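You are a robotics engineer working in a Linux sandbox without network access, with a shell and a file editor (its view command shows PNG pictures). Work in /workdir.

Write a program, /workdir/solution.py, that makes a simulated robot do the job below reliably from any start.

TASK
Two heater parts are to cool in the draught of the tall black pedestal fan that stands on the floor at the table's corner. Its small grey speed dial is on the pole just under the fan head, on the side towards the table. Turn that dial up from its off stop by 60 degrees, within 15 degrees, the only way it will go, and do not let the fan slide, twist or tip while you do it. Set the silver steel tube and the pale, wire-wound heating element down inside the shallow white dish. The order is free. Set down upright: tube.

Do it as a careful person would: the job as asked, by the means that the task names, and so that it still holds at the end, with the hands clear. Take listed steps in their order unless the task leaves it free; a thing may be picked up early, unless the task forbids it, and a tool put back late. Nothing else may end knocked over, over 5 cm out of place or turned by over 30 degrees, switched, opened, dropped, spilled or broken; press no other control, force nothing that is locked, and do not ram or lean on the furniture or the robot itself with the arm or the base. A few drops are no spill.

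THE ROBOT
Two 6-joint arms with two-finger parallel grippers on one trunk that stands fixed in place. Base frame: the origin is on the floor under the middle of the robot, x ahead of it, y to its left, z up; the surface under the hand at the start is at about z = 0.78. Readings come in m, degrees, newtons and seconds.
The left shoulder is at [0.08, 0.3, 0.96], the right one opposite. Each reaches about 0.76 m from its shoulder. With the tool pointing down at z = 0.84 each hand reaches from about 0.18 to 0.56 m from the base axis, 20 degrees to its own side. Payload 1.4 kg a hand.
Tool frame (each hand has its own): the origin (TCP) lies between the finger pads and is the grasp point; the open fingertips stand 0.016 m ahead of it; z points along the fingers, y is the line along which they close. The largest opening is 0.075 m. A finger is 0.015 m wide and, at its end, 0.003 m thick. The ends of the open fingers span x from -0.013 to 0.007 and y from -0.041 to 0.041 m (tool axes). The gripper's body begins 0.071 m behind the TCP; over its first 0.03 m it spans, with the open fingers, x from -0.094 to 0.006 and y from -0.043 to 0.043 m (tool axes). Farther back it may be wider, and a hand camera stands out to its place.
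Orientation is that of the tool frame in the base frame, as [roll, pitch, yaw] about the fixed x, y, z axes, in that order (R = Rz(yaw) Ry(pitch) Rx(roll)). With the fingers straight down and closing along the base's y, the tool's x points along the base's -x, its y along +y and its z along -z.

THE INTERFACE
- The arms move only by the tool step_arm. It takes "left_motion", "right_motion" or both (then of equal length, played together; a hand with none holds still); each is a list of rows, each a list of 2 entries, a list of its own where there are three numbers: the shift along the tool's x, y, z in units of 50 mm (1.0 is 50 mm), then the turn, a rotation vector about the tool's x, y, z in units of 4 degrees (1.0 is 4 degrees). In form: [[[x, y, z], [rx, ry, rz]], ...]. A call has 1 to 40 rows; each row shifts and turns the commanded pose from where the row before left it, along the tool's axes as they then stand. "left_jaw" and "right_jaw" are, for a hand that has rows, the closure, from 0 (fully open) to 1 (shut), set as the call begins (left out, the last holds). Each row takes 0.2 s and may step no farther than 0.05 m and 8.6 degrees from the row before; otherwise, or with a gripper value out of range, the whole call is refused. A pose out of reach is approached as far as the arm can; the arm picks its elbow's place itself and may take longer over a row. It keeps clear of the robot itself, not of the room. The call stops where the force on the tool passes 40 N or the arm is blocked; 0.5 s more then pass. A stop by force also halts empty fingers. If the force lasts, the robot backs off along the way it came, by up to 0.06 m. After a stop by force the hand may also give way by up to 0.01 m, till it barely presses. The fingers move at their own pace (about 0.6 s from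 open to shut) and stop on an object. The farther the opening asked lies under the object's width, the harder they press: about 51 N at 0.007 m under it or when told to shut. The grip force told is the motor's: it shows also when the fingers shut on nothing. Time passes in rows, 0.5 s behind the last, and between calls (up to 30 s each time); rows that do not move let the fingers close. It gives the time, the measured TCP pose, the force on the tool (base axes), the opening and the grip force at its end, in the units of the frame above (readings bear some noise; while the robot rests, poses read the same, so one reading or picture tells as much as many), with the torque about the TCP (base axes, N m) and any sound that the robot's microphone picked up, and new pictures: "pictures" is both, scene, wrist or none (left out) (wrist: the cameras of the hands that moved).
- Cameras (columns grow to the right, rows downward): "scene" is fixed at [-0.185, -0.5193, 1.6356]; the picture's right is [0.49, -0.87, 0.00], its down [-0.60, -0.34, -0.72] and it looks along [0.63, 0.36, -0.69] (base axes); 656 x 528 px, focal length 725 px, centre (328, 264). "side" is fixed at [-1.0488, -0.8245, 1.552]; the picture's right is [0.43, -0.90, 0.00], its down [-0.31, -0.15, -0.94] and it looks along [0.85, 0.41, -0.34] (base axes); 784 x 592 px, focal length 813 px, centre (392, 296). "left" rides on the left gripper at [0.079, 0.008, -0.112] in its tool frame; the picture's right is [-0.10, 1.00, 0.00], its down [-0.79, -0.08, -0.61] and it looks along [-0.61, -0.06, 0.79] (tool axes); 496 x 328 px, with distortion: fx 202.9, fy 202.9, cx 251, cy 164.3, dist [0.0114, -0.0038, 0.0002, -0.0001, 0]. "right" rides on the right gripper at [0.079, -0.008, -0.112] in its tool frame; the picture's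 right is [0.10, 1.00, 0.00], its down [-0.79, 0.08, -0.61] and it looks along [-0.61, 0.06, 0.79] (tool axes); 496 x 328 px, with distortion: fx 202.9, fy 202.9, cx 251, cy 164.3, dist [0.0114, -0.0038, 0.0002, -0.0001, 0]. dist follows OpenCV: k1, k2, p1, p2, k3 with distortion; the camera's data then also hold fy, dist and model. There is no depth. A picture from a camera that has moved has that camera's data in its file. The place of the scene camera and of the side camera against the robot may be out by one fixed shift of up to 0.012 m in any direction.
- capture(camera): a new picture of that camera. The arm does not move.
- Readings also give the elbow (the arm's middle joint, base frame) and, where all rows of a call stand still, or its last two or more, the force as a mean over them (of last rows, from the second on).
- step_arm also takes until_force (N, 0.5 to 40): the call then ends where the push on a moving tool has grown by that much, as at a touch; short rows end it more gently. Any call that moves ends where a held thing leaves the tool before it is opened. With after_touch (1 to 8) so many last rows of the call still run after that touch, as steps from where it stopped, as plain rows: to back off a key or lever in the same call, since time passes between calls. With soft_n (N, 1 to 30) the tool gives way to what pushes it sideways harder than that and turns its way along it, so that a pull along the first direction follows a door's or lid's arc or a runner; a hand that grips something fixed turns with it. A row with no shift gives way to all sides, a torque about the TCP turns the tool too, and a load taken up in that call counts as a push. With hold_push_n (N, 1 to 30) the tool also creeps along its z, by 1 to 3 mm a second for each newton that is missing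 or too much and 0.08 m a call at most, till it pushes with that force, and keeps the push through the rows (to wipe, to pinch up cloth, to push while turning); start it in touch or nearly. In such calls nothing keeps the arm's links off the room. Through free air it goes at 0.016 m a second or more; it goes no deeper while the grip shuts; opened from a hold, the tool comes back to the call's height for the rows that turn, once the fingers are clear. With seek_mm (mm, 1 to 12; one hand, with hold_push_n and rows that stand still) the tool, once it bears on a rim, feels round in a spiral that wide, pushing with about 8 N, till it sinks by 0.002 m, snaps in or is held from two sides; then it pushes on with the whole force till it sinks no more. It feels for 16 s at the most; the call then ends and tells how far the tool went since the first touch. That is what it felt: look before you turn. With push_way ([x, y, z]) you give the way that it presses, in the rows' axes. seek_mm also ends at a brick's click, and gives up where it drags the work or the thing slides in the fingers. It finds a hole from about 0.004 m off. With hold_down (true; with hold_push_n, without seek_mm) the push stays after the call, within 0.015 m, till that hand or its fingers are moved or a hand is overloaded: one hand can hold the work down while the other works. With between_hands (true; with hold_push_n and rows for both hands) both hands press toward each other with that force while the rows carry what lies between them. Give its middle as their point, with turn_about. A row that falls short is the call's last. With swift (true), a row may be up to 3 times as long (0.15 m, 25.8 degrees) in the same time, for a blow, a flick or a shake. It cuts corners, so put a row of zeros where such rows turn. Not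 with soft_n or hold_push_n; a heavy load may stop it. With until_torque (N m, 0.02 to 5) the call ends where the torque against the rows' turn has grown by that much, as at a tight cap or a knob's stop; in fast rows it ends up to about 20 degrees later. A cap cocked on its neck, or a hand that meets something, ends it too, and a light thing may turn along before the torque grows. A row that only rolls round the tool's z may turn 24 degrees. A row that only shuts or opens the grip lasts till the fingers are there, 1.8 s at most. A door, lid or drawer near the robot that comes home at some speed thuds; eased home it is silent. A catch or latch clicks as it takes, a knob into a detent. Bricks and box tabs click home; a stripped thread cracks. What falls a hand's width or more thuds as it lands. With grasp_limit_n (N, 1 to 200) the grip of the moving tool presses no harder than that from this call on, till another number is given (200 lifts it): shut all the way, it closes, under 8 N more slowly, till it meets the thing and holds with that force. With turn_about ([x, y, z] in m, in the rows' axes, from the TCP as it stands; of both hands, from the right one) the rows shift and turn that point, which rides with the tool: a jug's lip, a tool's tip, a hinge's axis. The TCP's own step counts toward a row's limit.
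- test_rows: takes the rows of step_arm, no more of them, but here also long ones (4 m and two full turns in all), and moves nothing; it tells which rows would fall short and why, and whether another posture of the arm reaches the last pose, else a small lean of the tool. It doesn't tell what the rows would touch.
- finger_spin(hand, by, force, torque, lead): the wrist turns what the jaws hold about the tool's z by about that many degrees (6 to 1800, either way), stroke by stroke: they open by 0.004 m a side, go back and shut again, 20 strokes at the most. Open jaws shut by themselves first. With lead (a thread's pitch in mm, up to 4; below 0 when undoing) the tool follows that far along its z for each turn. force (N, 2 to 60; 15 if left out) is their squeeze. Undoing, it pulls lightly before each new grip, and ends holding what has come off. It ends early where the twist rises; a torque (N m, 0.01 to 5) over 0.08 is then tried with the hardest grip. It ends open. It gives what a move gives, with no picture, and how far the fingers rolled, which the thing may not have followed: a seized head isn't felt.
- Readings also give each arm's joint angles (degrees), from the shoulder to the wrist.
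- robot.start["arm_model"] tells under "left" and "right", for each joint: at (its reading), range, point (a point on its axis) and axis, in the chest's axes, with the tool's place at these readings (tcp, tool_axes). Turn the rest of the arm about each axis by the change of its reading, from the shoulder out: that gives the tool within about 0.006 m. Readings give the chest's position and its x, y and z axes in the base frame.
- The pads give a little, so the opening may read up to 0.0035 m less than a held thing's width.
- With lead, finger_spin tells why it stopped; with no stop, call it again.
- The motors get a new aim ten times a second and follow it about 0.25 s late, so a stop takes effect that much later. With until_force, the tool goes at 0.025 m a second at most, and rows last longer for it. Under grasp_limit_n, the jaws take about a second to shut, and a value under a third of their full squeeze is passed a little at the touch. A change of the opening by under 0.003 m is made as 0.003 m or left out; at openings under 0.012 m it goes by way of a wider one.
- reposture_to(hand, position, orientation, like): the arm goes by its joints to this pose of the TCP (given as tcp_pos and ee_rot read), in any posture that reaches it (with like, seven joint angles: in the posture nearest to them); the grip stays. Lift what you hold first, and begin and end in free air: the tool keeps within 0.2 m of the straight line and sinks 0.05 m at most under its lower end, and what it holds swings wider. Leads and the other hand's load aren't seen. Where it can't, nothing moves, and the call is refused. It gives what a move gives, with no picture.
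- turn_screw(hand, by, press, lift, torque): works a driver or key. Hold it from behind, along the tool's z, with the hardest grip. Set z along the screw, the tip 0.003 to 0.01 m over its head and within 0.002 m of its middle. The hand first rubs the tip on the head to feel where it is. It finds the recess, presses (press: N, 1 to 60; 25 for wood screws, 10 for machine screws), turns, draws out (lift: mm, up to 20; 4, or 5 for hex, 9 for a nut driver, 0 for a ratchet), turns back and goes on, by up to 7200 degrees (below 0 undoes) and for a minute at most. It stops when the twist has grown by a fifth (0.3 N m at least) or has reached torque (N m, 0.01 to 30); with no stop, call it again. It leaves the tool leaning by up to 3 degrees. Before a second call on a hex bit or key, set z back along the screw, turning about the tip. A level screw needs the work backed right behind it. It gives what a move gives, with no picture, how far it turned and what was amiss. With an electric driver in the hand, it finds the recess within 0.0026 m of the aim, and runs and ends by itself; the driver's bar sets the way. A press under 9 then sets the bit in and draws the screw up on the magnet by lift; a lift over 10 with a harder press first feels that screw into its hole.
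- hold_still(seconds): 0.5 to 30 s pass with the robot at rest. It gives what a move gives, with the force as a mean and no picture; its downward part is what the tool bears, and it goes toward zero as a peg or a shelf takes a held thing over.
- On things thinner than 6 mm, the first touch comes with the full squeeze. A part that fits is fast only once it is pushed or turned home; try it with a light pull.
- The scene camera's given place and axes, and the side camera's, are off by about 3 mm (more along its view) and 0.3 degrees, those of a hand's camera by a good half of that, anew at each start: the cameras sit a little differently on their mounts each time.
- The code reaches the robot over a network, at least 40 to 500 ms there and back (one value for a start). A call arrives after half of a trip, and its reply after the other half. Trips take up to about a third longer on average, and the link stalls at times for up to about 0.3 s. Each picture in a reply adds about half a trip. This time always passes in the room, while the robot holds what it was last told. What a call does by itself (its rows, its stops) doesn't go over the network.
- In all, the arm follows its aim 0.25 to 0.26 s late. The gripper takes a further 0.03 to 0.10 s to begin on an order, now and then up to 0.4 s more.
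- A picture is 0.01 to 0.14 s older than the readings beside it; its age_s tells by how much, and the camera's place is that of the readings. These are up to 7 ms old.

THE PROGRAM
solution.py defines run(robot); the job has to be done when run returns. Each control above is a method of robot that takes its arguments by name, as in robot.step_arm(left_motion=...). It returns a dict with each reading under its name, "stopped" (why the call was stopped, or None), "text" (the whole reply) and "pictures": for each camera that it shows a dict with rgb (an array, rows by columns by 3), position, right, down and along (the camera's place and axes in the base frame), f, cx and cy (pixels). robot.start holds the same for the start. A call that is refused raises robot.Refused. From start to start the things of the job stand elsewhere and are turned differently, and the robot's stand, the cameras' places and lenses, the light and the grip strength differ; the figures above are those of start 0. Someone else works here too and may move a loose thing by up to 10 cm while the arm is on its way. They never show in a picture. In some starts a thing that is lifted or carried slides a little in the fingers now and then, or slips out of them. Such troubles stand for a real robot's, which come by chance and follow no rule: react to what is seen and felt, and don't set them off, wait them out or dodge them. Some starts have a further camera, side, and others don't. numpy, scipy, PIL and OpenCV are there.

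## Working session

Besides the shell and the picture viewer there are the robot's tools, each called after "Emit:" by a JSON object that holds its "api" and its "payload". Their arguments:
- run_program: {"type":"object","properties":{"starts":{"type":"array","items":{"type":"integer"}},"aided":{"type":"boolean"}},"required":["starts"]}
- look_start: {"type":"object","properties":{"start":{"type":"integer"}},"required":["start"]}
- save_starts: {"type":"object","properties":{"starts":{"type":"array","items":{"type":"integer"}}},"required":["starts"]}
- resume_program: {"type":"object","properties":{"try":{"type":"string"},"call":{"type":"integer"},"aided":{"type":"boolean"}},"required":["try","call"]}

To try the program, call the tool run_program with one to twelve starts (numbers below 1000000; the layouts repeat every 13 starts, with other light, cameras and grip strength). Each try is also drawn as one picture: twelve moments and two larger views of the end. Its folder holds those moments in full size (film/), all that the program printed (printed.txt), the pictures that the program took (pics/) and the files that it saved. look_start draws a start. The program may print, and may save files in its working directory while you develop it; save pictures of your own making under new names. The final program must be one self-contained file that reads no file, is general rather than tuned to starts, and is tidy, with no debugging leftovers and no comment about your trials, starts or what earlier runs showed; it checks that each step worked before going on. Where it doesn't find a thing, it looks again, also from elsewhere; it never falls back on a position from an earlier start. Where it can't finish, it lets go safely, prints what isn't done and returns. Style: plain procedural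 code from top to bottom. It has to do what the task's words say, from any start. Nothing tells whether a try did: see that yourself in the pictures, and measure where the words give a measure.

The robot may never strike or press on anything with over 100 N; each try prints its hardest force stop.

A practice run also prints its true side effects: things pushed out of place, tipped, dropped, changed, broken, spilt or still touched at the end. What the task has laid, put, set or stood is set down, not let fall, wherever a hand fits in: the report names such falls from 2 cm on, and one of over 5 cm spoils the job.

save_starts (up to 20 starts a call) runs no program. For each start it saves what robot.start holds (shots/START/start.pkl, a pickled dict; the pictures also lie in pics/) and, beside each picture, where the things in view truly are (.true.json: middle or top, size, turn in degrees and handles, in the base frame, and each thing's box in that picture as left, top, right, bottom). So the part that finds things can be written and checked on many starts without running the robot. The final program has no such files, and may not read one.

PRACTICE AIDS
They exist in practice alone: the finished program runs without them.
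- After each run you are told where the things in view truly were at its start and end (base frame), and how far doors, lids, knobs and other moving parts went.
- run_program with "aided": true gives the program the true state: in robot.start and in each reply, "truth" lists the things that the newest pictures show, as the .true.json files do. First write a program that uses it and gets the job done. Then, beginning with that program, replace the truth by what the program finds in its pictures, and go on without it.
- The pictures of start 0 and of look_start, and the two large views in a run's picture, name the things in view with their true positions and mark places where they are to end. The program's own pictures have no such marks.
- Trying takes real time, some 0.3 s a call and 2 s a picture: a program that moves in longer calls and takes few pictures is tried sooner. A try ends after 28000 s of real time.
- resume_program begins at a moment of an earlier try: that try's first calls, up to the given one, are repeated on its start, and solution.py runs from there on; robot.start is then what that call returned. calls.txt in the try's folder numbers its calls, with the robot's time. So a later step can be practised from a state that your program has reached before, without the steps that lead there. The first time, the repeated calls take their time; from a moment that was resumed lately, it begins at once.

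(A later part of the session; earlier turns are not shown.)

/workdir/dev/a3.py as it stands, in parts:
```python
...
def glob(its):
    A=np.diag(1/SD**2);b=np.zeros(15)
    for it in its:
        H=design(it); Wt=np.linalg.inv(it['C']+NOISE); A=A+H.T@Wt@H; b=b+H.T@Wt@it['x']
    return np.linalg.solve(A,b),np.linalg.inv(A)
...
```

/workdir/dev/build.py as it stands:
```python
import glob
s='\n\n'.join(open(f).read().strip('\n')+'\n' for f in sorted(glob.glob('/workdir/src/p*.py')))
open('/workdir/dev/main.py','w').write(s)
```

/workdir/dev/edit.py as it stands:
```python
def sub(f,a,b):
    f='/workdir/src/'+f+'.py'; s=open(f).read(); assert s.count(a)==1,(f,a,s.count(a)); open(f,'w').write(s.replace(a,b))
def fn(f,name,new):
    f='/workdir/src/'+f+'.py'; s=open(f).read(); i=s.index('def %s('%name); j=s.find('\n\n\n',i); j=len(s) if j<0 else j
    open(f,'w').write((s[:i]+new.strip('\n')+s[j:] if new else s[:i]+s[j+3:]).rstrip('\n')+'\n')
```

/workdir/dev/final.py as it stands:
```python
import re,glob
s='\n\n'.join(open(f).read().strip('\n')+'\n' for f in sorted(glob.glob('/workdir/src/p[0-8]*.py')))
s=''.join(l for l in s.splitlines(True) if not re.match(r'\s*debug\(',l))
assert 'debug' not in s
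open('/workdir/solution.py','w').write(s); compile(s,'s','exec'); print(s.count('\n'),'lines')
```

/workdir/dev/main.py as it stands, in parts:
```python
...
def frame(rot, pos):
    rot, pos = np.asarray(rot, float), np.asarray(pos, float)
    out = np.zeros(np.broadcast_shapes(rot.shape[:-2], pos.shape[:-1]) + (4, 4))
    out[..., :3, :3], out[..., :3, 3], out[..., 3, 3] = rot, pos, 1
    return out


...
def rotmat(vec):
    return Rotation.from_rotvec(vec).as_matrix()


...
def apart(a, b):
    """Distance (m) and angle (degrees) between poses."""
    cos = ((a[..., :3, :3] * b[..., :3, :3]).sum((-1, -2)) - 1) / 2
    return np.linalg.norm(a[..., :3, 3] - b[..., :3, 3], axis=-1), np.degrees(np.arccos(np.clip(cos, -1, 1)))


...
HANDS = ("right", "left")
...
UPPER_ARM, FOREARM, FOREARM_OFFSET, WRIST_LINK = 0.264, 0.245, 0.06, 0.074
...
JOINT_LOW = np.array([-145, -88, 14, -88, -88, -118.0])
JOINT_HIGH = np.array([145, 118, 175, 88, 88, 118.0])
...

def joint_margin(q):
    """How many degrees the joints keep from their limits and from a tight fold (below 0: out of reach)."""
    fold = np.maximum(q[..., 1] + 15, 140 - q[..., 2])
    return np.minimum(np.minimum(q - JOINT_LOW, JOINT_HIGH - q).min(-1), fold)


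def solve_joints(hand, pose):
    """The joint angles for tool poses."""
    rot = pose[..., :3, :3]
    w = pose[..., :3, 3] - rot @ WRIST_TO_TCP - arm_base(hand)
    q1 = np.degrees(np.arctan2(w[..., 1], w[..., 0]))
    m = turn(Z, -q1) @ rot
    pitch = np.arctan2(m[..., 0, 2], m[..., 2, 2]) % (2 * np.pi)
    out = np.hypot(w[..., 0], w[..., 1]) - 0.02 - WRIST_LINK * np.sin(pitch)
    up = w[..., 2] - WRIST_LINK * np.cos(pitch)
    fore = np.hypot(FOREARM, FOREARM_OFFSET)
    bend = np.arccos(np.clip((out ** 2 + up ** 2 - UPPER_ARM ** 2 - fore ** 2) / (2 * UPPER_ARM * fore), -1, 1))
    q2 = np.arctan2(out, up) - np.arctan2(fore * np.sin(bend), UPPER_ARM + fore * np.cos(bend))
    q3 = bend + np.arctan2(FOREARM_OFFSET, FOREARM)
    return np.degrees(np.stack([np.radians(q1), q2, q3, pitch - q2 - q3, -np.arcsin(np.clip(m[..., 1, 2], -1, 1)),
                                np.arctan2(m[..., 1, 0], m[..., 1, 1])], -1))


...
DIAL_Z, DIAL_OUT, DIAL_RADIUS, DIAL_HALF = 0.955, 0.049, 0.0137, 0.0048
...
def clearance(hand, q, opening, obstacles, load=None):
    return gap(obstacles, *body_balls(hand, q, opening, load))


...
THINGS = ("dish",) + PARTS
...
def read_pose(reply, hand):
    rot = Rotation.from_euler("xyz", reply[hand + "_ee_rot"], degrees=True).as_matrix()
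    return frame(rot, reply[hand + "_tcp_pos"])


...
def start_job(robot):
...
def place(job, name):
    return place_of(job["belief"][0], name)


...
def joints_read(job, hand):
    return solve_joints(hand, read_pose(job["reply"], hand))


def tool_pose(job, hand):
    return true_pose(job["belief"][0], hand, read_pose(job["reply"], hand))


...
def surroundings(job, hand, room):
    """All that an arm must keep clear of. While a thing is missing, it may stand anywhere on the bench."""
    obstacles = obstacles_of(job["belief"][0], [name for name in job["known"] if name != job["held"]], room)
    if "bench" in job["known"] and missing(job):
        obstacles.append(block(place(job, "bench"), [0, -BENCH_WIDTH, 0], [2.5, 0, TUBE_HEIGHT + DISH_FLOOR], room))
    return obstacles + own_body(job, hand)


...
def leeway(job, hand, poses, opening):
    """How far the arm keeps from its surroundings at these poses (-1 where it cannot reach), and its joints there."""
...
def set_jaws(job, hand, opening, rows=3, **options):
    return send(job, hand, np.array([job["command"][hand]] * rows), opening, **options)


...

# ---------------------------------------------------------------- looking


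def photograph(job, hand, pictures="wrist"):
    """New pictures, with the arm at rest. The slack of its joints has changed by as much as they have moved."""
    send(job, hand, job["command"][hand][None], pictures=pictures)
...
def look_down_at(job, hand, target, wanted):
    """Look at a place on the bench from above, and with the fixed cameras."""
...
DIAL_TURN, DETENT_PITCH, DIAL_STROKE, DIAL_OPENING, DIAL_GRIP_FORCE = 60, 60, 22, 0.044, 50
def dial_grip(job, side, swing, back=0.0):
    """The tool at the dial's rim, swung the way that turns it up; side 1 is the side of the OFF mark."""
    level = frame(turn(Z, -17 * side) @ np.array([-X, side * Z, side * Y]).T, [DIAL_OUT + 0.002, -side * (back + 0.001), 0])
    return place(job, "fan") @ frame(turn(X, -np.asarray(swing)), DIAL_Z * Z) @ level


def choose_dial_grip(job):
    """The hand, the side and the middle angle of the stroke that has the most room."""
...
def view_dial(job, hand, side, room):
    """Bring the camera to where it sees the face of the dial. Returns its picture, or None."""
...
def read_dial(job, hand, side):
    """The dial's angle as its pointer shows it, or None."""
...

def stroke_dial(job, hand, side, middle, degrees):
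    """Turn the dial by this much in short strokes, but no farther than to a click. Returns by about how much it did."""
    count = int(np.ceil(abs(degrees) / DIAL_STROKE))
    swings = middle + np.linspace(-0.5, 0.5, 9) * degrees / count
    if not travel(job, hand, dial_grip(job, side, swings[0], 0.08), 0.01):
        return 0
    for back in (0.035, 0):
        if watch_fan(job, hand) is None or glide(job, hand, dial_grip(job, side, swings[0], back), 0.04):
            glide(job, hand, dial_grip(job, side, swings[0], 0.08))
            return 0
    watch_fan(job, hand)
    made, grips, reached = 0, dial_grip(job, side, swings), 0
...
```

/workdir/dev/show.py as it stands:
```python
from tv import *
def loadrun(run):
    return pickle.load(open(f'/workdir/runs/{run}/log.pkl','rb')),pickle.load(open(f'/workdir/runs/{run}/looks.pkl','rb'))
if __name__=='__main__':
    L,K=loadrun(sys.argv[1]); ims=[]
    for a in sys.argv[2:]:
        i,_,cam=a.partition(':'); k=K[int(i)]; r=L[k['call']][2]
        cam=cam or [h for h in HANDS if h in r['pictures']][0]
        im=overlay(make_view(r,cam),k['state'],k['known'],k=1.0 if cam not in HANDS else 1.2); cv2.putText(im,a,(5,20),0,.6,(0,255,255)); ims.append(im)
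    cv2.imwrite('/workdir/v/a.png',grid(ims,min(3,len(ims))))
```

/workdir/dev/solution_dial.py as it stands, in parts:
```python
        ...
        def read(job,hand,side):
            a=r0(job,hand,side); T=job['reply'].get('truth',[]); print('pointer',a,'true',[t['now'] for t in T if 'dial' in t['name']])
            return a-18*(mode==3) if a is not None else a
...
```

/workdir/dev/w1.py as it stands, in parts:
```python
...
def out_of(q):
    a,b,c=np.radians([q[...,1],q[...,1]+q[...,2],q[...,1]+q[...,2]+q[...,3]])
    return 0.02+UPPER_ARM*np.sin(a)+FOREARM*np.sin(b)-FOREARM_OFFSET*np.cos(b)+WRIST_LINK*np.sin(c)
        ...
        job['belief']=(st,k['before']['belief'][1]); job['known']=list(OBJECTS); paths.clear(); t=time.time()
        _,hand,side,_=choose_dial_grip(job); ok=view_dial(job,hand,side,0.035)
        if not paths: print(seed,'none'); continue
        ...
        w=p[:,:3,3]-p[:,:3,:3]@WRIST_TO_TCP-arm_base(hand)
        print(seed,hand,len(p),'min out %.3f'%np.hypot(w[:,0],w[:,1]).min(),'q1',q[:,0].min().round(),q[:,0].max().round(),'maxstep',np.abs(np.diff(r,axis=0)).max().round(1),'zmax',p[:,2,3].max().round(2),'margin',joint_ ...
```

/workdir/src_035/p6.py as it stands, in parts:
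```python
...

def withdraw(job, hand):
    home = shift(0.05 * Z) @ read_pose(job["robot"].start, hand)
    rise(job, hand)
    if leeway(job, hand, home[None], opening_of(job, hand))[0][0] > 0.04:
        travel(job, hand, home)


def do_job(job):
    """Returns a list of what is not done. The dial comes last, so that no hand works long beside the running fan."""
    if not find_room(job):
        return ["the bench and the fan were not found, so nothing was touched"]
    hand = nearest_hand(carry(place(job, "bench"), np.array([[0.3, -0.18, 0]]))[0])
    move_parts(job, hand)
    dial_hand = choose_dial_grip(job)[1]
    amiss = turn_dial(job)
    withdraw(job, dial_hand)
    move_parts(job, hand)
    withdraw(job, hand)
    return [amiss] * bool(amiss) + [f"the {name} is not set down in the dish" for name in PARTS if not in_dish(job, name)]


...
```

```bash
cd /workdir/dev; cat > w2.py <<'EOF'
from w1 import *
for d in sorted(glob.glob('../runs/017_*')+glob.glob('../runs/021_*')+glob.glob('../runs/027_*')+glob.glob('../runs/034_*')):
    run=os.path.basename(d); L,K=loadrun(run); s=''
    for hand in HANDS:
        cmd=read_pose(L[0][2],hand); P=[]; ends=[]
        for n,k,r in L[1:]:
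            rows=k.get(hand+'_motion')
            if rows is None: continue
            for sh,tv in rows:
                cmd=cmd@frame(rotmat(np.radians(4*np.array(tv))),0.05*np.array(sh)); P.append(cmd)
            ends.append(len(P)-1)
            if r['stopped'] or 'out of reach' in r['text']: cmd=read_pose(r,hand); s+=' LOST'
        if not P: continue
        q=solve_joints(hand,np.array(P)); o=out_of(q); pitch=q[:,1:4].sum(1)
        s+=' | %s out min %.3f at rest %.3f q1 %d..%d pitch %d..%d'%(hand[0],o.min(),o[ends].min(),q[:,0].min(),q[:,0].max(),pitch.min(),pitch.max())
    print(run,s)
EOF
python w2.py
```

```text
017_start21  LOST | r out min 0.261 at rest 0.261 q1 -25..45 pitch 63..207 | l out min 0.214 at rest 0.214 q1 0..13 pitch 130..178
017_start22  | r out min 0.110 at rest 0.120 q1 -36..50 pitch 1..359 | l out min 0.217 at rest 0.217 q1 0..9 pitch 136..177
017_start23  | r out min 0.277 at rest 0.279 q1 -11..47 pitch 68..184 | l out min 0.148 at rest 0.148 q1 0..15 pitch 132..207
017_start24  | r out min 0.074 at rest 0.103 q1 -39..46 pitch 0..183 | l out min 0.211 at rest 0.211 q1 0..10 pitch 134..177
017_start25  | r out min 0.320 at rest 0.320 q1 0..26 pitch 111..179 | l out min 0.252 at rest 0.252 q1 -16..0 pitch 67..179
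017_start26  LOST | r out min 0.221 at rest 0.237 q1 -29..57 pitch 58..184 | l out min 0.147 at rest 0.147 q1 1..19 pitch 135..179
017_start27  | r out min 0.123 at rest 0.129 q1 -74..48 pitch 0..203 | l out min 0.223 at rest 0.223 q1 0..7 pitch 140..178
017_start28  | r out min 0.208 at rest 0.242 q1 -28..65 pitch 5..178 | l out min 0.294 at rest 0.294 q1 1..40 pitch 163..179
017_start29  | r out min 0.278 at rest 0.321 q1 -20..48 pitch 70..192 | l out min 0.154 at rest 0.154 q1 1..17 pitch 135..179
017_start30  | r out min 0.269 at rest 0.318 q1 -34..56 pitch 10..179 | l out min 0.222 at rest 0.222 q1 0..8 pitch 137..177
017_start31  | r out min 0.324 at rest 0.324 q1 0..39 pitch 113..190 | l out min 0.276 at rest 0.276 q1 -14..1 pitch 77..180
017_start32  | r out min 0.210 at rest 0.252 q1 -88..-11 pitch 89..188 | l out min 0.385 at rest 0.473 q1 -43..-1 pitch 102..177
021_start33  | r out min 0.334 at rest 0.334 q1 -14..10 pitch 111..179 | l out min 0.302 at rest 0.302 q1 -37..20 pitch 65..183
021_start34  | r out min 0.257 at rest 0.257 q1 -11..40 pitch 76..181 | l out min 0.215 at rest 0.215 q1 0..12 pitch 130..185
021_start35  | r out min 0.236 at rest 0.237 q1 -37..52 pitch 1..179 | l out min 0.216 at rest 0.216 q1 0..8 pitch 136..177
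021_start36  | r out min 0.278 at rest 0.281 q1 -22..44 pitch 77..181 | l out min 0.149 at rest 0.149 q1 1..18 pitch 135..179
021_start37  | r out min 0.264 at rest 0.295 q1 -63..34 pitch 80..184 | l out min 0.206 at rest 0.206 q1 0..11 pitch 133..177
021_start38  LOST | r out min 0.340 at rest 0.340 q1 -1..26 pitch 112..179 | l out min 0.279 at rest 0.279 q1 -16..0 pitch 71..179
021_start39  | r out min 0.266 at rest 0.266 q1 -26..45 pitch 74..202 | l out min 0.157 at rest 0.157 q1 -14..15 pitch 131..179
021_start40  | r out min 0.025 at rest 0.154 q1 -78..56 pitch 39..202 | l out min 0.278 at rest 0.278 q1 0..17 pitch 137..177
021_start41  LOST | r out min 0.114 at rest 0.131 q1 -38..60 pitch 0..359 | l out min 0.304 at rest 0.304 q1 1..34 pitch 146..178
021_start42  | r out min 0.259 at rest 0.311 q1 -20..53 pitch 59..193 | l out min 0.148 at rest 0.148 q1 1..18 pitch 134..179
021_start43  | r out min 0.110 at rest 0.149 q1 -16..53 pitch 0..179 | l out min 0.222 at rest 0.222 q1 0..8 pitch 137..178
021_start44  | r out min 0.323 at rest 0.323 q1 0..37 pitch 113..183 | l out min 0.276 at rest 0.276 q1 -16..0 pitch 78..180
027_start15  | r out min 0.255 at rest 0.255 q1 -37..11 pitch 126..192 | l out min 0.305 at rest 0.305 q1 1..34 pitch 146..178
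027_start16  | r out min 0.321 at rest 0.321 q1 -22..7 pitch 136..190 | l out min 0.151 at rest 0.151 q1 1..18 pitch 134..179
027_start26  | r out min 0.238 at rest 0.238 q1 -30..11 pitch 118..201 | l out min 0.147 at rest 0.147 q1 1..19 pitch 135..179
027_start27  | r out min 0.263 at rest 0.278 q1 -68..-5 pitch 108..199 | l out min 0.223 at rest 0.223 q1 0..7 pitch 140..178
027_start28  LOST | r out min 0.254 at rest 0.254 q1 -33..5 pitch 129..189 | l out min 0.294 at rest 0.294 q1 1..40 pitch 163..179
027_start29  | r out min 0.243 at rest 0.243 q1 -24..12 pitch 112..205 | l out min 0.154 at rest 0.154 q1 1..17 pitch 135..179
034_start45  | r out min 0.097 at rest 0.121 q1 -64..-11 pitch 59..182 | l out min 0.384 at rest 0.473 q1 -43..0 pitch 102..177
034_start46  | r out min 0.386 at rest 0.493 q1 0..9 pitch 167..179 | l out min 0.301 at rest 0.301 q1 -32..20 pitch 62..184
034_start47  | r out min 0.300 at rest 0.381 q1 0..42 pitch 73..199 | l out min 0.214 at rest 0.214 q1 0..13 pitch 130..185
034_start49  | r out min 0.300 at rest 0.384 q1 0..45 pitch 77..196 | l out min 0.149 at rest 0.149 q1 0..15 pitch 132..208
034_start50  | r out min 0.258 at rest 0.300 q1 -3..35 pitch 73..186 | l out min 0.207 at rest 0.207 q1 0..11 pitch 133..177
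034_start51  | r out min 0.320 at rest 0.320 q1 0..25 pitch 158..182 | l out min 0.278 at rest 0.278 q1 -17..0 pitch 69..179
034_start53  | r out min 0.202 at rest 0.212 q1 -17..42 pitch 84..196 | l out min 0.278 at rest 0.278 q1 0..17 pitch 137..177
034_start54  | r out min 0.213 at rest 0.246 q1 0..50 pitch 67..178 | l out min 0.302 at rest 0.302 q1 1..34 pitch 145..178
034_start55  | r out min 0.287 at rest 0.380 q1 0..46 pitch 67..184 | l out min 0.149 at rest 0.149 q1 1..18 pitch 135..179
034_start57  | r out min 0.320 at rest 0.320 q1 0..25 pitch 161..179 | l out min 0.278 at rest 0.278 q1 -17..0 pitch 71..180
034_start58  | r out min 0.152 at rest 0.174 q1 -62..-8 pitch 16..182 | l out min 0.384 at rest 0.471 q1 -43..-1 pitch 102..177
034_start60  | r out min 0.285 at rest 0.382 q1 -1..42 pitch 77..180 | l out min 0.214 at rest 0.214 q1 -3..13 pitch 130..188
```

```bash
cd /workdir/dev; python - <<'EOF'
from edit import *
fn('p1','joint_margin','''
def joint_margin(q):
    """How many degrees the joints keep from their limits, from a tight fold, and from having the wrist over the
    shoulder, where the arm would swing round (below 0: out of reach)."""
    upper, fore, wrist = np.moveaxis(np.radians(np.cumsum(q[..., 1:4], -1)), -1, 0)
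    out = UPPER_ARM * np.sin(upper) + FOREARM * np.sin(fore) - FOREARM_OFFSET * np.cos(fore) + WRIST_LINK * np.sin(wrist)
    fold = np.maximum(q[..., 1] + 15, 140 - q[..., 2])
    return np.min([np.minimum(q - JOINT_LOW, JOINT_HIGH - q).min(-1), fold, 400 * (out - 0.06)], 0)
''')
sub('p1','''    pitch = np.arctan2(m[..., 0, 2], m[..., 2, 2]) % (2 * np.pi)
''','''    pitch = np.arctan2(m[..., 0, 2], m[..., 2, 2])
''')
sub('p1','''    return np.degrees(np.stack([np.radians(q1), q2, q3, pitch - q2 - q3, -np.arcsin''','''    q4 = (pitch - q2 - q3 + np.pi) % (2 * np.pi) - np.pi
    return np.degrees(np.stack([np.radians(q1), q2, q3, q4, -np.arcsin''')
fn('p4','choose_dial_grip','''
def best_stroke(job, hand, side):
    """The room that a hand has at this side of the dial in the stroke that has the most, and that stroke's middle angle."""
    swings = np.arange(-25, 26, 2.5)
    poses = np.array([dial_grip(job, side, swings, back) for back in (0, 0.04, 0.08)])
    free, q = leeway(job, hand, poses, DIAL_OPENING)
    worth = (free + 0.0002 * np.minimum(joint_margin(q), 20)).min(0) - 0.003 * np.abs(q[0, :, 4]) / 45
    return max((worth[i - 4:i + 5].min(), swings[i]) for i in range(4, len(swings) - 4))
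''')
EOF
python build.py; cat > w3.py <<'EOF'
from w1 import *
def state_before_dial(run):
    L,K=loadrun(run); c0=next(i for i,l in enumerate(L) if any(abs(l[1].get(h+'_jaw',9)-(1-.044/.075))<1e-6 for h in HANDS))
    k=[k for k in K if k['call']<c0][-1]
    class R: pass
    R.start=L[0][2]; job=start_job(R); job.update(k['before']); job['reply']=L[c0][2]; job['belief']=(k['state'].copy(),k['before']['belief'][1]); job['known']=k['known']
    return job,[h for h in HANDS if h+'_jaw' in L[c0][1]][0]
RUNS=[os.path.basename(d) for d in sorted(glob.glob('../runs/017_*')+glob.glob('../runs/021_*')+glob.glob('../runs/029_*'))]
RUNS.sort(key=lambda r:int(r.split('start')[1])%13)
if __name__=='__main__':
  for run in RUNS:
    job,h=state_before_dial(run); s=''
    for hand in HANDS:
        for side in (1,-1):
            w,m=best_stroke(job,hand,side)
            if w>-.5:
                q=np.linspace(joints_read(job,hand),solve_joints(hand,dial_grip(job,side,m,.08)),30)
                s+=' | %s%+d %.1fmm mid %.0f way %.0fmm'%(hand[0],side,1000*w,m,1000*clearance(hand,q,DIAL_OPENING,surroundings(job,hand,0)).min())
    print(int(run.split('start')[1])%13,run,h[0],s)
EOF
python w3.py
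```

```text
0 017_start26 r  | r+1 7.3mm mid 0 way -102mm | l+1 4.5mm mid 5 way -46mm
0 021_start39 r  | r+1 7.3mm mid 0 way -101mm | l+1 4.5mm mid 5 way 6mm
1 017_start27 r  | r+1 5.3mm mid 8 way -110mm | l+1 4.5mm mid 2 way -56mm
1 021_start40 r  | r+1 5.3mm mid 8 way -112mm | l+1 4.5mm mid 2 way -85mm
2 017_start28 r  | r+1 5.5mm mid 5 way -110mm | l+1 4.3mm mid 5 way -54mm
2 021_start41 r  | r+1 5.5mm mid 5 way -110mm | l+1 4.3mm mid 5 way -92mm
3 017_start29 r  | r+1 7.1mm mid 0 way -101mm | l+1 4.8mm mid 5 way -25mm
3 021_start42 r  | r+1 7.1mm mid 0 way -102mm | l+1 4.8mm mid 5 way -26mm
4 017_start30 r  | r+1 6.8mm mid 2 way -103mm | l+1 5.0mm mid 2 way -65mm
4 021_start43 r  | r+1 6.8mm mid 2 way -109mm | l+1 5.0mm mid 2 way -66mm
5 017_start31 l  | l+1 7.7mm mid 0 way 19mm
5 021_start44 l  | l+1 7.7mm mid 0 way 19mm
6 017_start32 r  | r+1 4.8mm mid 10 way -107mm
6 029_start58 r  | r+1 4.8mm mid 10 way -102mm
7 021_start33 l  | l+1 6.3mm mid 0 way -37mm
8 017_start21 r  | r+1 6.9mm mid 0 way -99mm | l+1 6.0mm mid 0 way -40mm
8 021_start34 r  | r+1 7.3mm mid 0 way -97mm | l+1 6.0mm mid 0 way -39mm
8 029_start60 r  | r+1 6.8mm mid 0 way -93mm | l+1 6.1mm mid 0 way -36mm
9 017_start22 r  | r+1 6.9mm mid 2 way -106mm | l+1 4.9mm mid 2 way -71mm
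9 021_start35 r  | r+1 6.8mm mid 2 way -107mm | l+1 5.0mm mid 2 way -69mm
10 017_start23 r  | r+1 7.1mm mid 0 way -97mm | l+1 4.8mm mid 5 way -34mm
10 021_start36 r  | r+1 7.1mm mid 0 way -98mm | l+1 4.8mm mid 5 way -34mm
11 017_start24 r  | r+1 6.8mm mid 2 way -102mm | l+1 4.9mm mid 2 way -70mm
11 021_start37 r  | r+1 6.9mm mid 2 way -94mm | l+1 4.9mm mid 2 way -68mm
12 017_start25 l  | l+1 7.7mm mid 0 way 19mm
12 021_start38 l  | l+1 7.7mm mid 0 way 19mm
```

```bash
cd /workdir/dev; python - <<'EOF'
from edit import *
import re
s=open('/workdir/src/p6.py').read(); i=s.index('def withdraw('); j=s.index('\n\n\n',i); w=s[i:j]
fn('p6','withdraw','')
sub('p3','''# ---------------------------------------------------------------- looking
''',w+'''


# ---------------------------------------------------------------- looking
''')
fn('p4','turn_dial','''
def set_dial(job, hand, side):
    """Each round aims a little beyond the setting, to be sure of its detent. After a click, the pointer only has to
    tell which detent the dial is in. Returns what is amiss, or None."""
    angle = 0
    for _ in range(6):
        job["clicked"] = False
        made = stroke_dial(job, hand, side, DIAL_TURN - angle + 5 * np.sign(DIAL_TURN - angle))
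        seen = read_dial(job, hand, side)
        if seen is None and not job["clicked"]:
            return "the dial's pointer could not be read"
        angle = angle + made if seen is None else seen
        if job["clicked"]:
            angle = DETENT_PITCH * round(angle / DETENT_PITCH)
        if abs(angle - DIAL_TURN) < 7:
            return None
    return f"the dial stands at about {angle:.0f} degrees"


def turn_dial(job):
    """Use the hand that has the most room at the dial, or the other if it cannot get there. Returns what is amiss, or None."""
    options = [(best_stroke(job, hand, side)[0], hand, side) for hand in HANDS for side in (1, -1)]
    for room, hand, side in sorted(options, reverse=True):
        if room < -0.01:
            break
        set_jaws(job, hand, DIAL_OPENING, 1)
        if any(view_dial(job, hand, side, 0.035) for _ in range(4)):
            amiss = set_dial(job, hand, side)
            withdraw(job, hand)
            return amiss
        withdraw(job, hand)
    return "no hand got to the dial"
''')
sub('p4','''    """Use the hand that has the most room at the dial, or the other if it cannot get there. Returns what is amiss, or None."""''','''    """Use the hand that has the most room at the dial, or else the other. Returns what is amiss, or None."""''')
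sub('p4','def stroke_dial(job, hand, side, middle, degrees):','def stroke_dial(job, hand, side, degrees):')
sub('p4','swings = middle + np.linspace','swings = best_stroke(job, hand, side)[1] + np.linspace')
sub('p6','''    dial_hand = choose_dial_grip(job)[1]
    amiss = turn_dial(job)
    withdraw(job, dial_hand)
''','''    amiss = turn_dial(job)
''')
EOF
python build.py; cat > w4.py <<'EOF'
from w3 import *
paths=[]
def send(job,hand,poses,opening=None,**k):
    poses=np.asarray(poses); paths.append((hand,poses)); r=job['reply']=dict(job['reply']); p=job['command'][hand]=poses[-1]
    r[hand+'_tcp_pos']=p[:3,3]; r[hand+'_ee_rot']=Rotation.from_matrix(p[:3,:3]).as_euler('xyz',degrees=True)
    if opening is not None: r[hand+'_width']=opening
    job['command'][hand]=p
main.send=send; main.watch_fan=lambda *a: True; main.look=lambda *a,**k: []; main.dead_band=lambda h,q: np.zeros(6)
def stats():
    if not paths: return [np.nan]*5
    h=paths[0][0]; P=np.concatenate([p for _,p in paths]); q=solve_joints(h,P); paths.clear()
    return [out_of(q).min(),np.abs(np.diff(q,axis=0)).max() if len(q)>1 else 0,P[:,2,3].max(),q[:,1:4].sum(1).min(),joint_margin(q).min()]
for run in RUNS[int(sys.argv[1])::2]:
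    A=[];B=[];ok=[];home=[]; job0,h=state_before_dial(run)
    for seed in range(int(sys.argv[2])):
        job=dict(job0); job['command']={k:read_pose(job['reply'],k) for k in HANDS}; job['lean']=dict(job['lean']); job['rng']=np.random.default_rng(seed); paths.clear()
        n=next((i for i in range(4) if view_dial(job,h,1,0.035)),9); A.append(stats()); ok.append(n)
        withdraw(job,h); home.append(int(apart(tool_pose(job,h),read_pose(job['robot'].start,h))[0]<.07))
        if h=='right': look_down_at(job,h,place(job,'dish')[:3,3],THINGS); withdraw(job,h); home[-1]+=2*int(np.linalg.norm(tool_pose(job,h)[:3,3]-place(job,'fan')[:3,3]-DIAL_Z*Z)>.3)
        B.append(stats())
    f=lambda A: 'out %.3f step %.0f z %.2f/%.2f pitch %.0f margin %.0f'%(np.nanmin(A[:,0]),np.nanmax(A[:,1]),np.nanmedian(A[:,2]),np.nanmax(A[:,2]),np.nanmin(A[:,3]),np.nanmin(A[:,4]))
    print(int(run.split('start')[1])%13,run,h[0],''.join(map(str,ok)),f(np.array(A)),'| back',''.join(map(str,home)),f(np.array(B)),flush=True)
EOF
export OMP_NUM_THREADS=1; (timeout 560 python w4.py 0 12 > /tmp/a0.txt 2>&1 & timeout 560 python w4.py 1 12 > /tmp/a1.txt 2>&1; wait); sort -n /tmp/a0.txt /tmp/a1.txt
```

```text
0 017_start26 r 000000000000 out 0.154 step 13 z 1.55/1.60 pitch -15 margin 10 | back 333333333333 out 0.290 step 8 z 0.98/1.00 pitch 81 margin 13
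0 021_start39 r 000000000000 out 0.216 step 13 z 1.17/1.20 pitch 81 margin 9 | back 333333333333 out 0.289 step 8 z 0.99/1.00 pitch 81 margin 13
1 017_start27 r 000000000000 out 0.134 step 17 z 1.51/1.61 pitch 10 margin 10 | back 333333333333 out 0.220 step 9 z 0.98/1.01 pitch 89 margin 11
1 021_start40 r 000000000000 out 0.113 step 12 z 1.45/1.54 pitch 35 margin 10 | back 333333333333 out 0.223 step 9 z 0.98/0.99 pitch 84 margin 11
2 017_start28 r 000000000000 out 0.144 step 8 z 1.59/1.65 pitch -15 margin 8 | back 333333333333 out 0.196 step 9 z 0.99/1.01 pitch 81 margin 8
2 021_start41 r 000000000000 out 0.121 step 10 z 1.59/1.64 pitch -16 margin 7 | back 333333333333 out 0.206 step 10 z 0.98/1.01 pitch 81 margin 11
3 017_start29 r 000000000000 out 0.175 step 10 z 1.53/1.62 pitch -3 margin 10 | back 333333333333 out 0.275 step 8 z 0.97/0.99 pitch 77 margin 14
3 021_start42 r 000000000000 out 0.174 step 11 z 1.53/1.62 pitch -6 margin 10 | back 333333333333 out 0.273 step 8 z 0.97/0.99 pitch 77 margin 14
4 017_start30 r 000000000000 out 0.122 step 12 z 1.49/1.59 pitch -3 margin 10 | back 222222222222 out 0.212 step 10 z 1.04/1.63 pitch -15 margin 11
4 021_start43 r 000000000000 out 0.225 step 9 z 1.57/1.61 pitch 1 margin 9 | back 222222222222 out 0.189 step 11 z 0.99/1.63 pitch -16 margin 8
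5 017_start31 l 000000000000 out 0.285 step 9 z 1.13/1.13 pitch 71 margin 19 | back 111111111111 out 0.384 step 10 z 0.95/1.01 pitch 74 margin 15
5 021_start44 l 000000000000 out 0.285 step 9 z 1.13/1.13 pitch 70 margin 18 | back 111111111111 out 0.384 step 10 z 0.97/1.00 pitch 74 margin 16
6 017_start32 r 000000000000 out 0.111 step 11 z 1.11/1.44 pitch 44 margin 10 | back 333333333333 out 0.206 step 10 z 0.98/1.01 pitch 89 margin 10
6 029_start58 r 000000000000 out 0.121 step 11 z 1.04/1.45 pitch 47 margin 7 | back 333333333333 out 0.188 step 10 z 0.98/1.61 pitch 1 margin 10
7 021_start33 l 000000000000 out 0.301 step 8 z 1.12/1.30 pitch 75 margin 8 | back 111111111111 out 0.388 step 12 z 0.98/1.06 pitch 79 margin 11
8 017_start21 r 000000000000 out 0.231 step 9 z 1.41/1.58 pitch 32 margin 18 | back 333333333333 out 0.290 step 8 z 0.98/1.57 pitch -6 margin 14
8 021_start34 r 000000000000 out 0.208 step 12 z 1.06/1.59 pitch 32 margin 15 | back 333333333333 out 0.289 step 8 z 0.98/1.12 pitch 77 margin 17
8 029_start60 r 000000000000 out 0.268 step 8 z 1.23/1.58 pitch 25 margin 11 | back 333333333333 out 0.283 step 8 z 1.03/1.57 pitch -6 margin 14
9 017_start22 r 000000000000 out 0.113 step 9 z 1.56/1.62 pitch -14 margin 12 | back 222222222222 out 0.235 step 11 z 0.98/1.57 pitch 16 margin 11
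9 021_start35 r 000000000000 out 0.218 step 9 z 1.56/1.59 pitch -1 margin 10 | back 222222222222 out 0.234 step 12 z 0.97/1.57 pitch 16 margin 11
10 017_start23 r 000000000000 out 0.166 step 14 z 0.99/1.55 pitch 60 margin 14 | back 333333333333 out 0.274 step 8 z 0.97/0.99 pitch 77 margin 11
10 021_start36 r 000000000000 out 0.166 step 10 z 1.00/1.55 pitch 60 margin 13 | back 333333333333 out 0.274 step 11 z 0.97/0.99 pitch 77 margin 11
11 017_start24 r 000000000000 out 0.122 step 9 z 1.51/1.62 pitch -13 margin 8 | back 222222222222 out 0.176 step 12 z 0.98/1.58 pitch 12 margin 8
11 021_start37 r 000000000000 out 0.275 step 7 z 0.97/1.00 pitch 83 margin 13 | back 222222222222 out 0.214 step 13 z 0.97/1.58 pitch 12 margin 9
12 017_start25 l 000000000000 out 0.262 step 10 z 1.15/1.16 pitch 70 margin 16 | back 111111111111 out 0.381 step 9 z 0.95/1.01 pitch 73 margin 16
12 021_start38 l 000000000000 out 0.288 step 9 z 1.13/1.13 pitch 70 margin 18 | back 111111111111 out 0.383 step 8 z 0.98/1.01 pitch 72 margin 15
```

```bash
cd /workdir/dev; python final.py; cd ..; awk 'length>125{print FILENAME": "FNR": "length}' solution.py; python - <<'EOF'
import ast,re,builtins,symtable
s=open('/workdir/solution.py').read(); t=ast.parse(s)
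names=[n.name for n in t.body if isinstance(n,ast.FunctionDef)]+[x.id for n in t.body if isinstance(n,ast.Assign) for tt in n.targets for x in ast.walk(tt) if isinstance(x,ast.Name)]
print('unused',[n for n in names if len(re.findall(r'\b%s\b'%n,s))<2 and n!='run'],'dups',[n for n in set(names) if names.count(n)>1])
g={}; exec(s,g)
def walk(tb):
    for sy in tb.get_symbols():
        if sy.is_global() and sy.is_referenced() and sy.get_name() not in g and not hasattr(builtins,sy.get_name()): print('undefined',sy.get_name(),tb.get_name())
    for c in tb.get_children(): walk(c)
walk(symtable.symtable(s,'s','exec'))
EOF
tail -22 solution.py; cp solution.py final_039.py; cp -r src src_039
```

```text
1728 lines
unused [] dups []
undefined name top
undefined size top
undefined end top
undefined metres top
undefined degrees top
        elif take(job, hand, *plan[0][0], plan[1][0]):
            put(job, hand, *plan)


# ---------------------------------------------------------------- the job


def do_job(job):
    """Returns a list of what is not done. The dial comes last, so that no hand works long beside the running fan."""
    if not find_room(job):
        return ["the bench and the fan were not found, so nothing was touched"]
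    hand = nearest_hand(carry(place(job, "bench"), np.array([[0.3, -0.18, 0]]))[0])
    move_parts(job, hand)
    amiss = turn_dial(job)
    move_parts(job, hand)
    withdraw(job, hand)
    return [amiss] * bool(amiss) + [f"the {name} is not set down in the dish" for name in PARTS if not in_dish(job, name)]


def run(robot):
    amiss = do_job(start_job(robot))
    print("Not done: " + "; ".join(amiss) if amiss else "Done: both parts are in the dish and the dial is turned up.")
```

Emit:
{"api": "run_program", "payload": {"starts": [81,82,83,84,85,86,87,88,89,90,91,92]}}

```text
start 81: the program ran to its end; ended at 294 s after 108 calls; force stops 0; side effects: none; picture: runs/039_start81/film.png
truly, at the start (base frame, m): second line fan speed dial middle [0.623, 0.16, 0.955], turned to 0.0 degrees (shut 0.0, open 180.0); returned heating element middle [0.313, -0.29, 0.795], turned -155.0 degrees; counting dish top [0.57, -0.314, 0.784], turned 52.0 degrees; sample heater tube middle [0.41, -0.373, 0.827], turned -169.0 degrees; counting dish middle [0.57, -0.314, 0.797], turned 52.0 degrees
truly, at the end (base frame, m): second line fan speed dial middle [0.623, 0.16, 0.955], turned to 60.0 degrees (shut 0.0, open 180.0); returned heating element middle [0.549, -0.314, 0.799], turned 69.0 degrees; counting dish top [0.57, -0.314, 0.784], turned 52.0 degrees; sample heater tube middle [0.624, -0.294, 0.831], turned -80.0 degrees; counting dish middle [0.57, -0.314, 0.797], turned 52.0 degrees
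truly, parts that move: second line fan speed dial turns from 0 (shut) to 180 (open) degrees: 0 at the start, 0 to 60 on the way, 60 at the end; second line fan rotor turns from 0 (shut) to 360 (open) degrees: -0 at the start, -0 to 159941 on the way, 159941 at the end; second line fan head turns from -12 (shut) to 16 (open) degrees: 0.1 at the start, 0.1 to 0.8 on the way, 0.8 at the end
Done: both parts are in the dish and the dial is turned up.

start 82: the program ran to its end; ended at 284 s after 100 calls; force stops 0; side effects: none; picture: runs/039_start82/film.png
truly, at the start (base frame, m): second line fan speed dial middle [0.623, 0.06, 0.955], turned to 0.0 degrees (shut 0.0, open 180.0); returned heating element middle [0.613, -0.339, 0.795], turned -10.0 degrees; counting dish top [0.672, -0.492, 0.784], turned -92.0 degrees; sample heater tube middle [0.441, -0.475, 0.827], turned 76.0 degrees; counting dish middle [0.672, -0.492, 0.797], turned -92.0 degrees
truly, at the end (base frame, m): second line fan speed dial middle [0.623, 0.06, 0.955], turned to 59.9 degrees (shut 0.0, open 180.0); returned heating element middle [0.674, -0.464, 0.799], turned -4.0 degrees; counting dish top [0.672, -0.492, 0.784], turned -92.0 degrees; sample heater tube middle [0.657, -0.535, 0.831], turned 112.0 degrees; counting dish middle [0.672, -0.492, 0.797], turned -92.0 degrees
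truly, parts that move: second line fan speed dial turns from 0 (shut) to 180 (open) degrees: 0 at the start, 0 to 59.9 on the way, 59.9 at the end; second line fan rotor turns from 0 (shut) to 360 (open) degrees: -0 at the start, -0 to 132097 on the way, 132097 at the end; second line fan head turns from -12 (shut) to 16 (open) degrees: 0.1 at the start, 0.1 to 0.7 on the way, 0.7 at the end
Done: both parts are in the dish and the dial is turned up.

start 83: the program ran to its end; ended at 394 s after 132 calls; force stops 0; side effects: returned heating element was let fall 5 cm into its place; picture: runs/039_start83/film.png
truly, at the start (base frame, m): second line fan speed dial middle [0.773, 0.31, 0.955], turned to 0.0 degrees (shut 0.0, open 180.0); returned heating element middle [0.595, -0.252, 0.795], turned 42.0 degrees; counting dish top [0.755, -0.187, 0.784], turned -105.0 degrees; sample heater tube middle [0.451, -0.307, 0.827], turned -74.0 degrees; counting dish middle [0.755, -0.187, 0.797], turned -105.0 degrees
truly, at the end (base frame, m): second line fan speed dial middle [0.773, 0.31, 0.955], turned to 59.9 degrees (shut 0.0, open 180.0); returned heating element middle [0.746, -0.214, 0.799], turned -2.0 degrees; counting dish top [0.755, -0.187, 0.784], turned -105.0 degrees; sample heater tube middle [0.747, -0.146, 0.831], turned -7.0 degrees; counting dish middle [0.755, -0.187, 0.797], turned -105.0 degrees
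truly, parts that move: second line fan speed dial turns from 0 (shut) to 180 (open) degrees: 0 at the start, 0 to 59.9 on the way, 59.9 at the end; second line fan head turns from -12 (shut) to 16 (open) degrees: 0.1 at the start, 0.1 to 0.8 on the way, 0.8 at the end; second line fan rotor turns from 0 (shut) to 360 (open) degrees: -0 at the start, -0 to 159693 on the way, 159693 at the end
Done: both parts are in the dish and the dial is turned up.

start 84: the program ran to its end; ended at 423 s after 134 calls; force stops 0; side effects: none; picture: runs/039_start84/film.png
truly, at the start (base frame, m): second line fan speed dial middle [0.624, -0.469, 0.955], turned to 0.0 degrees (shut 0.0, open 180.0); returned heating element middle [0.189, -0.627, 0.795], turned 18.0 degrees; counting dish top [0.339, -0.817, 0.784], turned -134.0 degrees; sample heater tube middle [0.134, -0.554, 0.827], turned -130.0 degrees; counting dish middle [0.339, -0.817, 0.797], turned -134.0 degrees
truly, at the end (base frame, m): second line fan speed dial middle [0.624, -0.469, 0.955], turned to 60.1 degrees (shut 0.0, open 180.0); returned heating element middle [0.317, -0.847, 0.799], turned 135.0 degrees; counting dish top [0.339, -0.817, 0.784], turned -134.0 degrees; sample heater tube middle [0.36, -0.768, 0.831], turned -161.0 degrees; counting dish middle [0.339, -0.817, 0.797], turned -134.0 degrees
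truly, parts that move: second line fan speed dial turns from 0 (shut) to 180 (open) degrees: 0 at the start, 0 to 60.4 on the way, 60.1 at the end; second line fan rotor turns from 0 (shut) to 360 (open) degrees: -0 at the start, -0 to 207750 on the way, 207750 at the end; second line fan head turns from -12 (shut) to 16 (open) degrees: 0.1 at the start, 0.1 to 0.9 on the way, 0.9 at the end
Done: both parts are in the dish and the dial is turned up.

start 85: the program ran to its end; ended at 269 s after 101 calls; force stops 0; side effects: none; picture: runs/039_start85/film.png
truly, at the start (base frame, m): second line fan speed dial middle [0.723, 0.16, 0.955], turned to 0.0 degrees (shut 0.0, open 180.0); returned heating element middle [0.564, -0.289, 0.795], turned 65.0 degrees; counting dish top [0.752, -0.4, 0.784], turned 34.0 degrees; sample heater tube middle [0.477, -0.392, 0.827], turned -32.0 degrees; counting dish middle [0.752, -0.4, 0.797], turned 34.0 degrees
truly, at the end (base frame, m): second line fan speed dial middle [0.723, 0.16, 0.955], turned to 60.1 degrees (shut 0.0, open 180.0); returned heating element middle [0.74, -0.412, 0.799], turned -14.0 degrees; counting dish top [0.752, -0.4, 0.784], turned 34.0 degrees; sample heater tube middle [0.776, -0.361, 0.831], turned 20.0 degrees; counting dish middle [0.752, -0.4, 0.797], turned 34.0 degrees
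truly, parts that move: second line fan speed dial turns from 0 (shut) to 180 (open) degrees: 0 at the start, 0 to 61.3 on the way, 60.1 at the end; second line fan head turns from -12 (shut) to 16 (open) degrees: 0.1 at the start, 0.1 to 0.7 on the way, 0.7 at the end; second line fan rotor turns from 0 (shut) to 360 (open) degrees: -0 at the start, -0 to 129581 on the way, 129581 at the end
Done: both parts are in the dish and the dial is turned up.

start 86: the program ran to its end; ended at 330 s after 104 calls; force stops 0; side effects: none; picture: runs/039_start86/film.png
truly, at the start (base frame, m): second line fan speed dial middle [0.673, 0.16, 0.955], turned to 0.0 degrees (shut 0.0, open 180.0); returned heating element middle [0.357, -0.251, 0.795], turned -175.0 degrees; counting dish top [0.61, -0.414, 0.784], turned 179.0 degrees; sample heater tube middle [0.386, -0.435, 0.827], turned -140.0 degrees; counting dish middle [0.61, -0.414, 0.797], turned 179.0 degrees
truly, at the end (base frame, m): second line fan speed dial middle [0.673, 0.16, 0.955], turned to 59.9 degrees (shut 0.0, open 180.0); returned heating element middle [0.586, -0.415, 0.799], turned 129.0 degrees; counting dish top [0.61, -0.414, 0.784], turned 179.0 degrees; sample heater tube middle [0.66, -0.394, 0.831], turned -59.0 degrees; counting dish middle [0.61, -0.414, 0.797], turned 179.0 degrees
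truly, parts that move: second line fan speed dial turns from 0 (shut) to 180 (open) degrees: 0 at the start, 0 to 59.9 on the way, 59.9 at the end; second line fan head turns from -12 (shut) to 16 (open) degrees: 0.1 at the start, 0.1 to 0.8 on the way, 0.8 at the end; second line fan rotor turns from 0 (shut) to 360 (open) degrees: -0 at the start, -0 to 159240 on the way, 159240 at the end
Done: both parts are in the dish and the dial is turned up.

start 87: the program ran to its end; ended at 304 s after 101 calls; force stops 0; side effects: none; picture: runs/039_start87/film.png
truly, at the start (base frame, m): second line fan speed dial middle [0.623, 0.06, 0.955], turned to 0.0 degrees (shut 0.0, open 180.0); returned heating element middle [0.436, -0.337, 0.795], turned 13.0 degrees; counting dish top [0.619, -0.423, 0.784], turned -120.0 degrees; sample heater tube middle [0.472, -0.46, 0.827], turned 127.0 degrees; counting dish middle [0.619, -0.423, 0.797], turned -120.0 degrees
truly, at the end (base frame, m): second line fan speed dial middle [0.623, 0.06, 0.955], turned to 60.1 degrees (shut 0.0, open 180.0); returned heating element middle [0.607, -0.449, 0.799], turned -30.0 degrees; counting dish top [0.619, -0.423, 0.784], turned -120.0 degrees; sample heater tube middle [0.625, -0.376, 0.831], turned 139.0 degrees; counting dish middle [0.619, -0.423, 0.797], turned -120.0 degrees; second line fan rotor middle [0.701, -0.074, 1.167], turned to 188815.7 degrees (shut 0.0, open 360.0)
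truly, parts that move: second line fan speed dial turns from 0 (shut) to 180 (open) degrees: 0 at the start, 0 to 60.2 on the way, 60.1 at the end; second line fan rotor turns from 0 (shut) to 360 (open) degrees: -0 at the start, -0 to 188816 on the way, 188816 at the end; second line fan head turns from -12 (shut) to 16 (open) degrees: 0.1 at the start, 0.1 to 0.8 on the way, 0.8 at the end
Done: both parts are in the dish and the dial is turned up.

start 88: the program ran to its end; ended at 345 s after 124 calls; force stops 0; side effects: none; picture: runs/039_start88/film.png
truly, at the start (base frame, m): second line fan speed dial middle [0.623, 0.16, 0.955], turned to 0.0 degrees (shut 0.0, open 180.0); returned heating element middle [0.348, -0.253, 0.795], turned 82.0 degrees; counting dish top [0.553, -0.425, 0.784], turned 8.0 degrees; sample heater tube middle [0.517, -0.268, 0.827], turned -56.0 degrees; counting dish middle [0.553, -0.425, 0.797], turned 8.0 degrees
truly, at the end (base frame, m): second line fan speed dial middle [0.623, 0.16, 0.955], turned to 60.1 degrees (shut 0.0, open 180.0); returned heating element middle [0.579, -0.424, 0.799], turned -38.0 degrees; counting dish top [0.553, -0.428, 0.784], turned 9.0 degrees; sample heater tube middle [0.517, -0.454, 0.831], turned -22.0 degrees; counting dish middle [0.553, -0.428, 0.797], turned 9.0 degrees
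truly, parts that move: second line fan speed dial turns from 0 (shut) to 180 (open) degrees: 0 at the start, 0 to 60.4 on the way, 60.1 at the end; second line fan rotor turns from 0 (shut) to 360 (open) degrees: -0 at the start, -0 to 130488 on the way, 130488 at the end; second line fan head turns from -12 (shut) to 16 (open) degrees: 0.1 at the start, 0.1 to 0.7 on the way, 0.7 at the end
Done: both parts are in the dish and the dial is turned up.

start 89: the program ran to its end; ended at 282 s after 101 calls; force stops 0; side effects: none; picture: runs/039_start89/film.png
truly, at the start (base frame, m): second line fan speed dial middle [0.623, 0.06, 0.955], turned to 0.0 degrees (shut 0.0, open 180.0); returned heating element middle [0.436, -0.466, 0.795], turned 31.0 degrees; counting dish top [0.655, -0.44, 0.784], turned 7.0 degrees; sample heater tube middle [0.315, -0.493, 0.827], turned 134.0 degrees; counting dish middle [0.655, -0.44, 0.797], turned 7.0 degrees
truly, at the end (base frame, m): second line fan speed dial middle [0.623, 0.06, 0.955], turned to 59.9 degrees (shut 0.0, open 180.0); returned heating element middle [0.644, -0.427, 0.799], turned 28.0 degrees; counting dish top [0.655, -0.44, 0.784], turned 7.0 degrees; sample heater tube middle [0.714, -0.462, 0.831], turned -127.0 degrees; counting dish middle [0.655, -0.44, 0.797], turned 7.0 degrees; second line fan rotor middle [0.7, -0.074, 1.167], turned to 164437.0 degrees (shut 0.0, open 360.0)
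truly, parts that move: second line fan speed dial turns from 0 (shut) to 180 (open) degrees: 0 at the start, 0 to 59.9 on the way, 59.9 at the end; second line fan rotor turns from 0 (shut) to 360 (open) degrees: -0 at the start, -0 to 164437 on the way, 164437 at the end; second line fan head turns from -12 (shut) to 16 (open) degrees: 0.1 at the start, 0.1 to 0.7 on the way, 0.7 at the end
Done: both parts are in the dish and the dial is turned up.

start 90: the program ran to its end; ended at 272 s after 99 calls; force stops 0; side effects: none; picture: runs/039_start90/film.png
truly, at the start (base frame, m): second line fan speed dial middle [0.773, 0.31, 0.955], turned to 0.0 degrees (shut 0.0, open 180.0); returned heating element middle [0.562, -0.087, 0.795], turned -167.0 degrees; counting dish top [0.76, -0.25, 0.784], turned -99.0 degrees; sample heater tube middle [0.531, -0.153, 0.827], turned -27.0 degrees; counting dish middle [0.76, -0.25, 0.797], turned -99.0 degrees
truly, at the end (base frame, m): second line fan speed dial middle [0.773, 0.31, 0.955], turned to 60.2 degrees (shut 0.0, open 180.0); returned heating element middle [0.759, -0.287, 0.799], turned 172.0 degrees; counting dish top [0.76, -0.25, 0.784], turned -99.0 degrees; sample heater tube middle [0.764, -0.203, 0.831], turned -64.0 degrees; counting dish middle [0.76, -0.25, 0.797], turned -99.0 degrees
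truly, parts that move: second line fan speed dial turns from 0 (shut) to 180 (open) degrees: 0 at the start, 0 to 60.5 on the way, 60.2 at the end; second line fan head turns from -12 (shut) to 16 (open) degrees: 0.1 at the start, 0.1 to 0.7 on the way, 0.7 at the end; second line fan rotor turns from 0 (shut) to 360 (open) degrees: -0 at the start, -0 to 134778 on the way, 134778 at the end
Done: both parts are in the dish and the dial is turned up.

start 91: the program ran to its end; ended at 300 s after 109 calls; force stops 0; side effects: none; picture: runs/039_start91/film.png
truly, at the start (base frame, m): second line fan speed dial middle [0.623, 0.11, 0.955], turned to 0.0 degrees (shut 0.0, open 180.0); returned heating element middle [0.329, -0.287, 0.795], turned 2.0 degrees; counting dish top [0.539, -0.433, 0.784], turned 97.0 degrees; sample heater tube middle [0.292, -0.361, 0.827], turned 96.0 degrees; counting dish middle [0.539, -0.433, 0.797], turned 97.0 degrees
truly, at the end (base frame, m): second line fan speed dial middle [0.623, 0.11, 0.955], turned to 60.2 degrees (shut 0.0, open 180.0); returned heating element middle [0.54, -0.403, 0.799], turned 6.0 degrees; counting dish top [0.538, -0.433, 0.784], turned 97.0 degrees; sample heater tube middle [0.527, -0.478, 0.831], turned 107.0 degrees; counting dish middle [0.538, -0.433, 0.797], turned 97.0 degrees
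truly, parts that move: second line fan speed dial turns from 0 (shut) to 180 (open) degrees: 0 at the start, 0 to 60.8 on the way, 60.2 at the end; second line fan head turns from -12 (shut) to 16 (open) degrees: 0.1 at the start, 0.1 to 0.7 on the way, 0.7 at the end; second line fan rotor turns from 0 (shut) to 360 (open) degrees: -0 at the start, -0 to 144101 on the way, 144101 at the end
Done: both parts are in the dish and the dial is turned up.

start 92: the program ran to its end; ended at 363 s after 128 calls; force stops 0; side effects: none; picture: runs/039_start92/film.png
truly, at the start (base frame, m): second line fan speed dial middle [0.573, 0.01, 0.955], turned to 0.0 degrees (shut 0.0, open 180.0); returned heating element middle [0.319, -0.424, 0.795], turned 7.0 degrees; counting dish top [0.752, -0.483, 0.784], turned 166.0 degrees; sample heater tube middle [0.421, -0.545, 0.827], turned -158.0 degrees; counting dish middle [0.752, -0.483, 0.797], turned 166.0 degrees
truly, at the end (base frame, m): second line fan speed dial middle [0.573, 0.01, 0.955], turned to 60.1 degrees (shut 0.0, open 180.0); returned heating element middle [0.73, -0.5, 0.799], turned 160.0 degrees; counting dish top [0.752, -0.483, 0.784], turned 166.0 degrees; sample heater tube middle [0.751, -0.449, 0.831], turned -82.0 degrees; counting dish middle [0.752, -0.483, 0.797], turned 166.0 degrees
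truly, parts that move: second line fan speed dial turns from 0 (shut) to 180 (open) degrees: 0 at the start, 0 to 61.5 on the way, 60.1 at the end; second line fan rotor turns from 0 (shut) to 360 (open) degrees: -0 at the start, -0 to 171367 on the way, 171367 at the end; second line fan head turns from -12 (shut) to 16 (open) degrees: 0.1 at the start, 0.1 to 0.8 on the way, 0.8 at the end
Done: both parts are in the dish and the dial is turned up.
```

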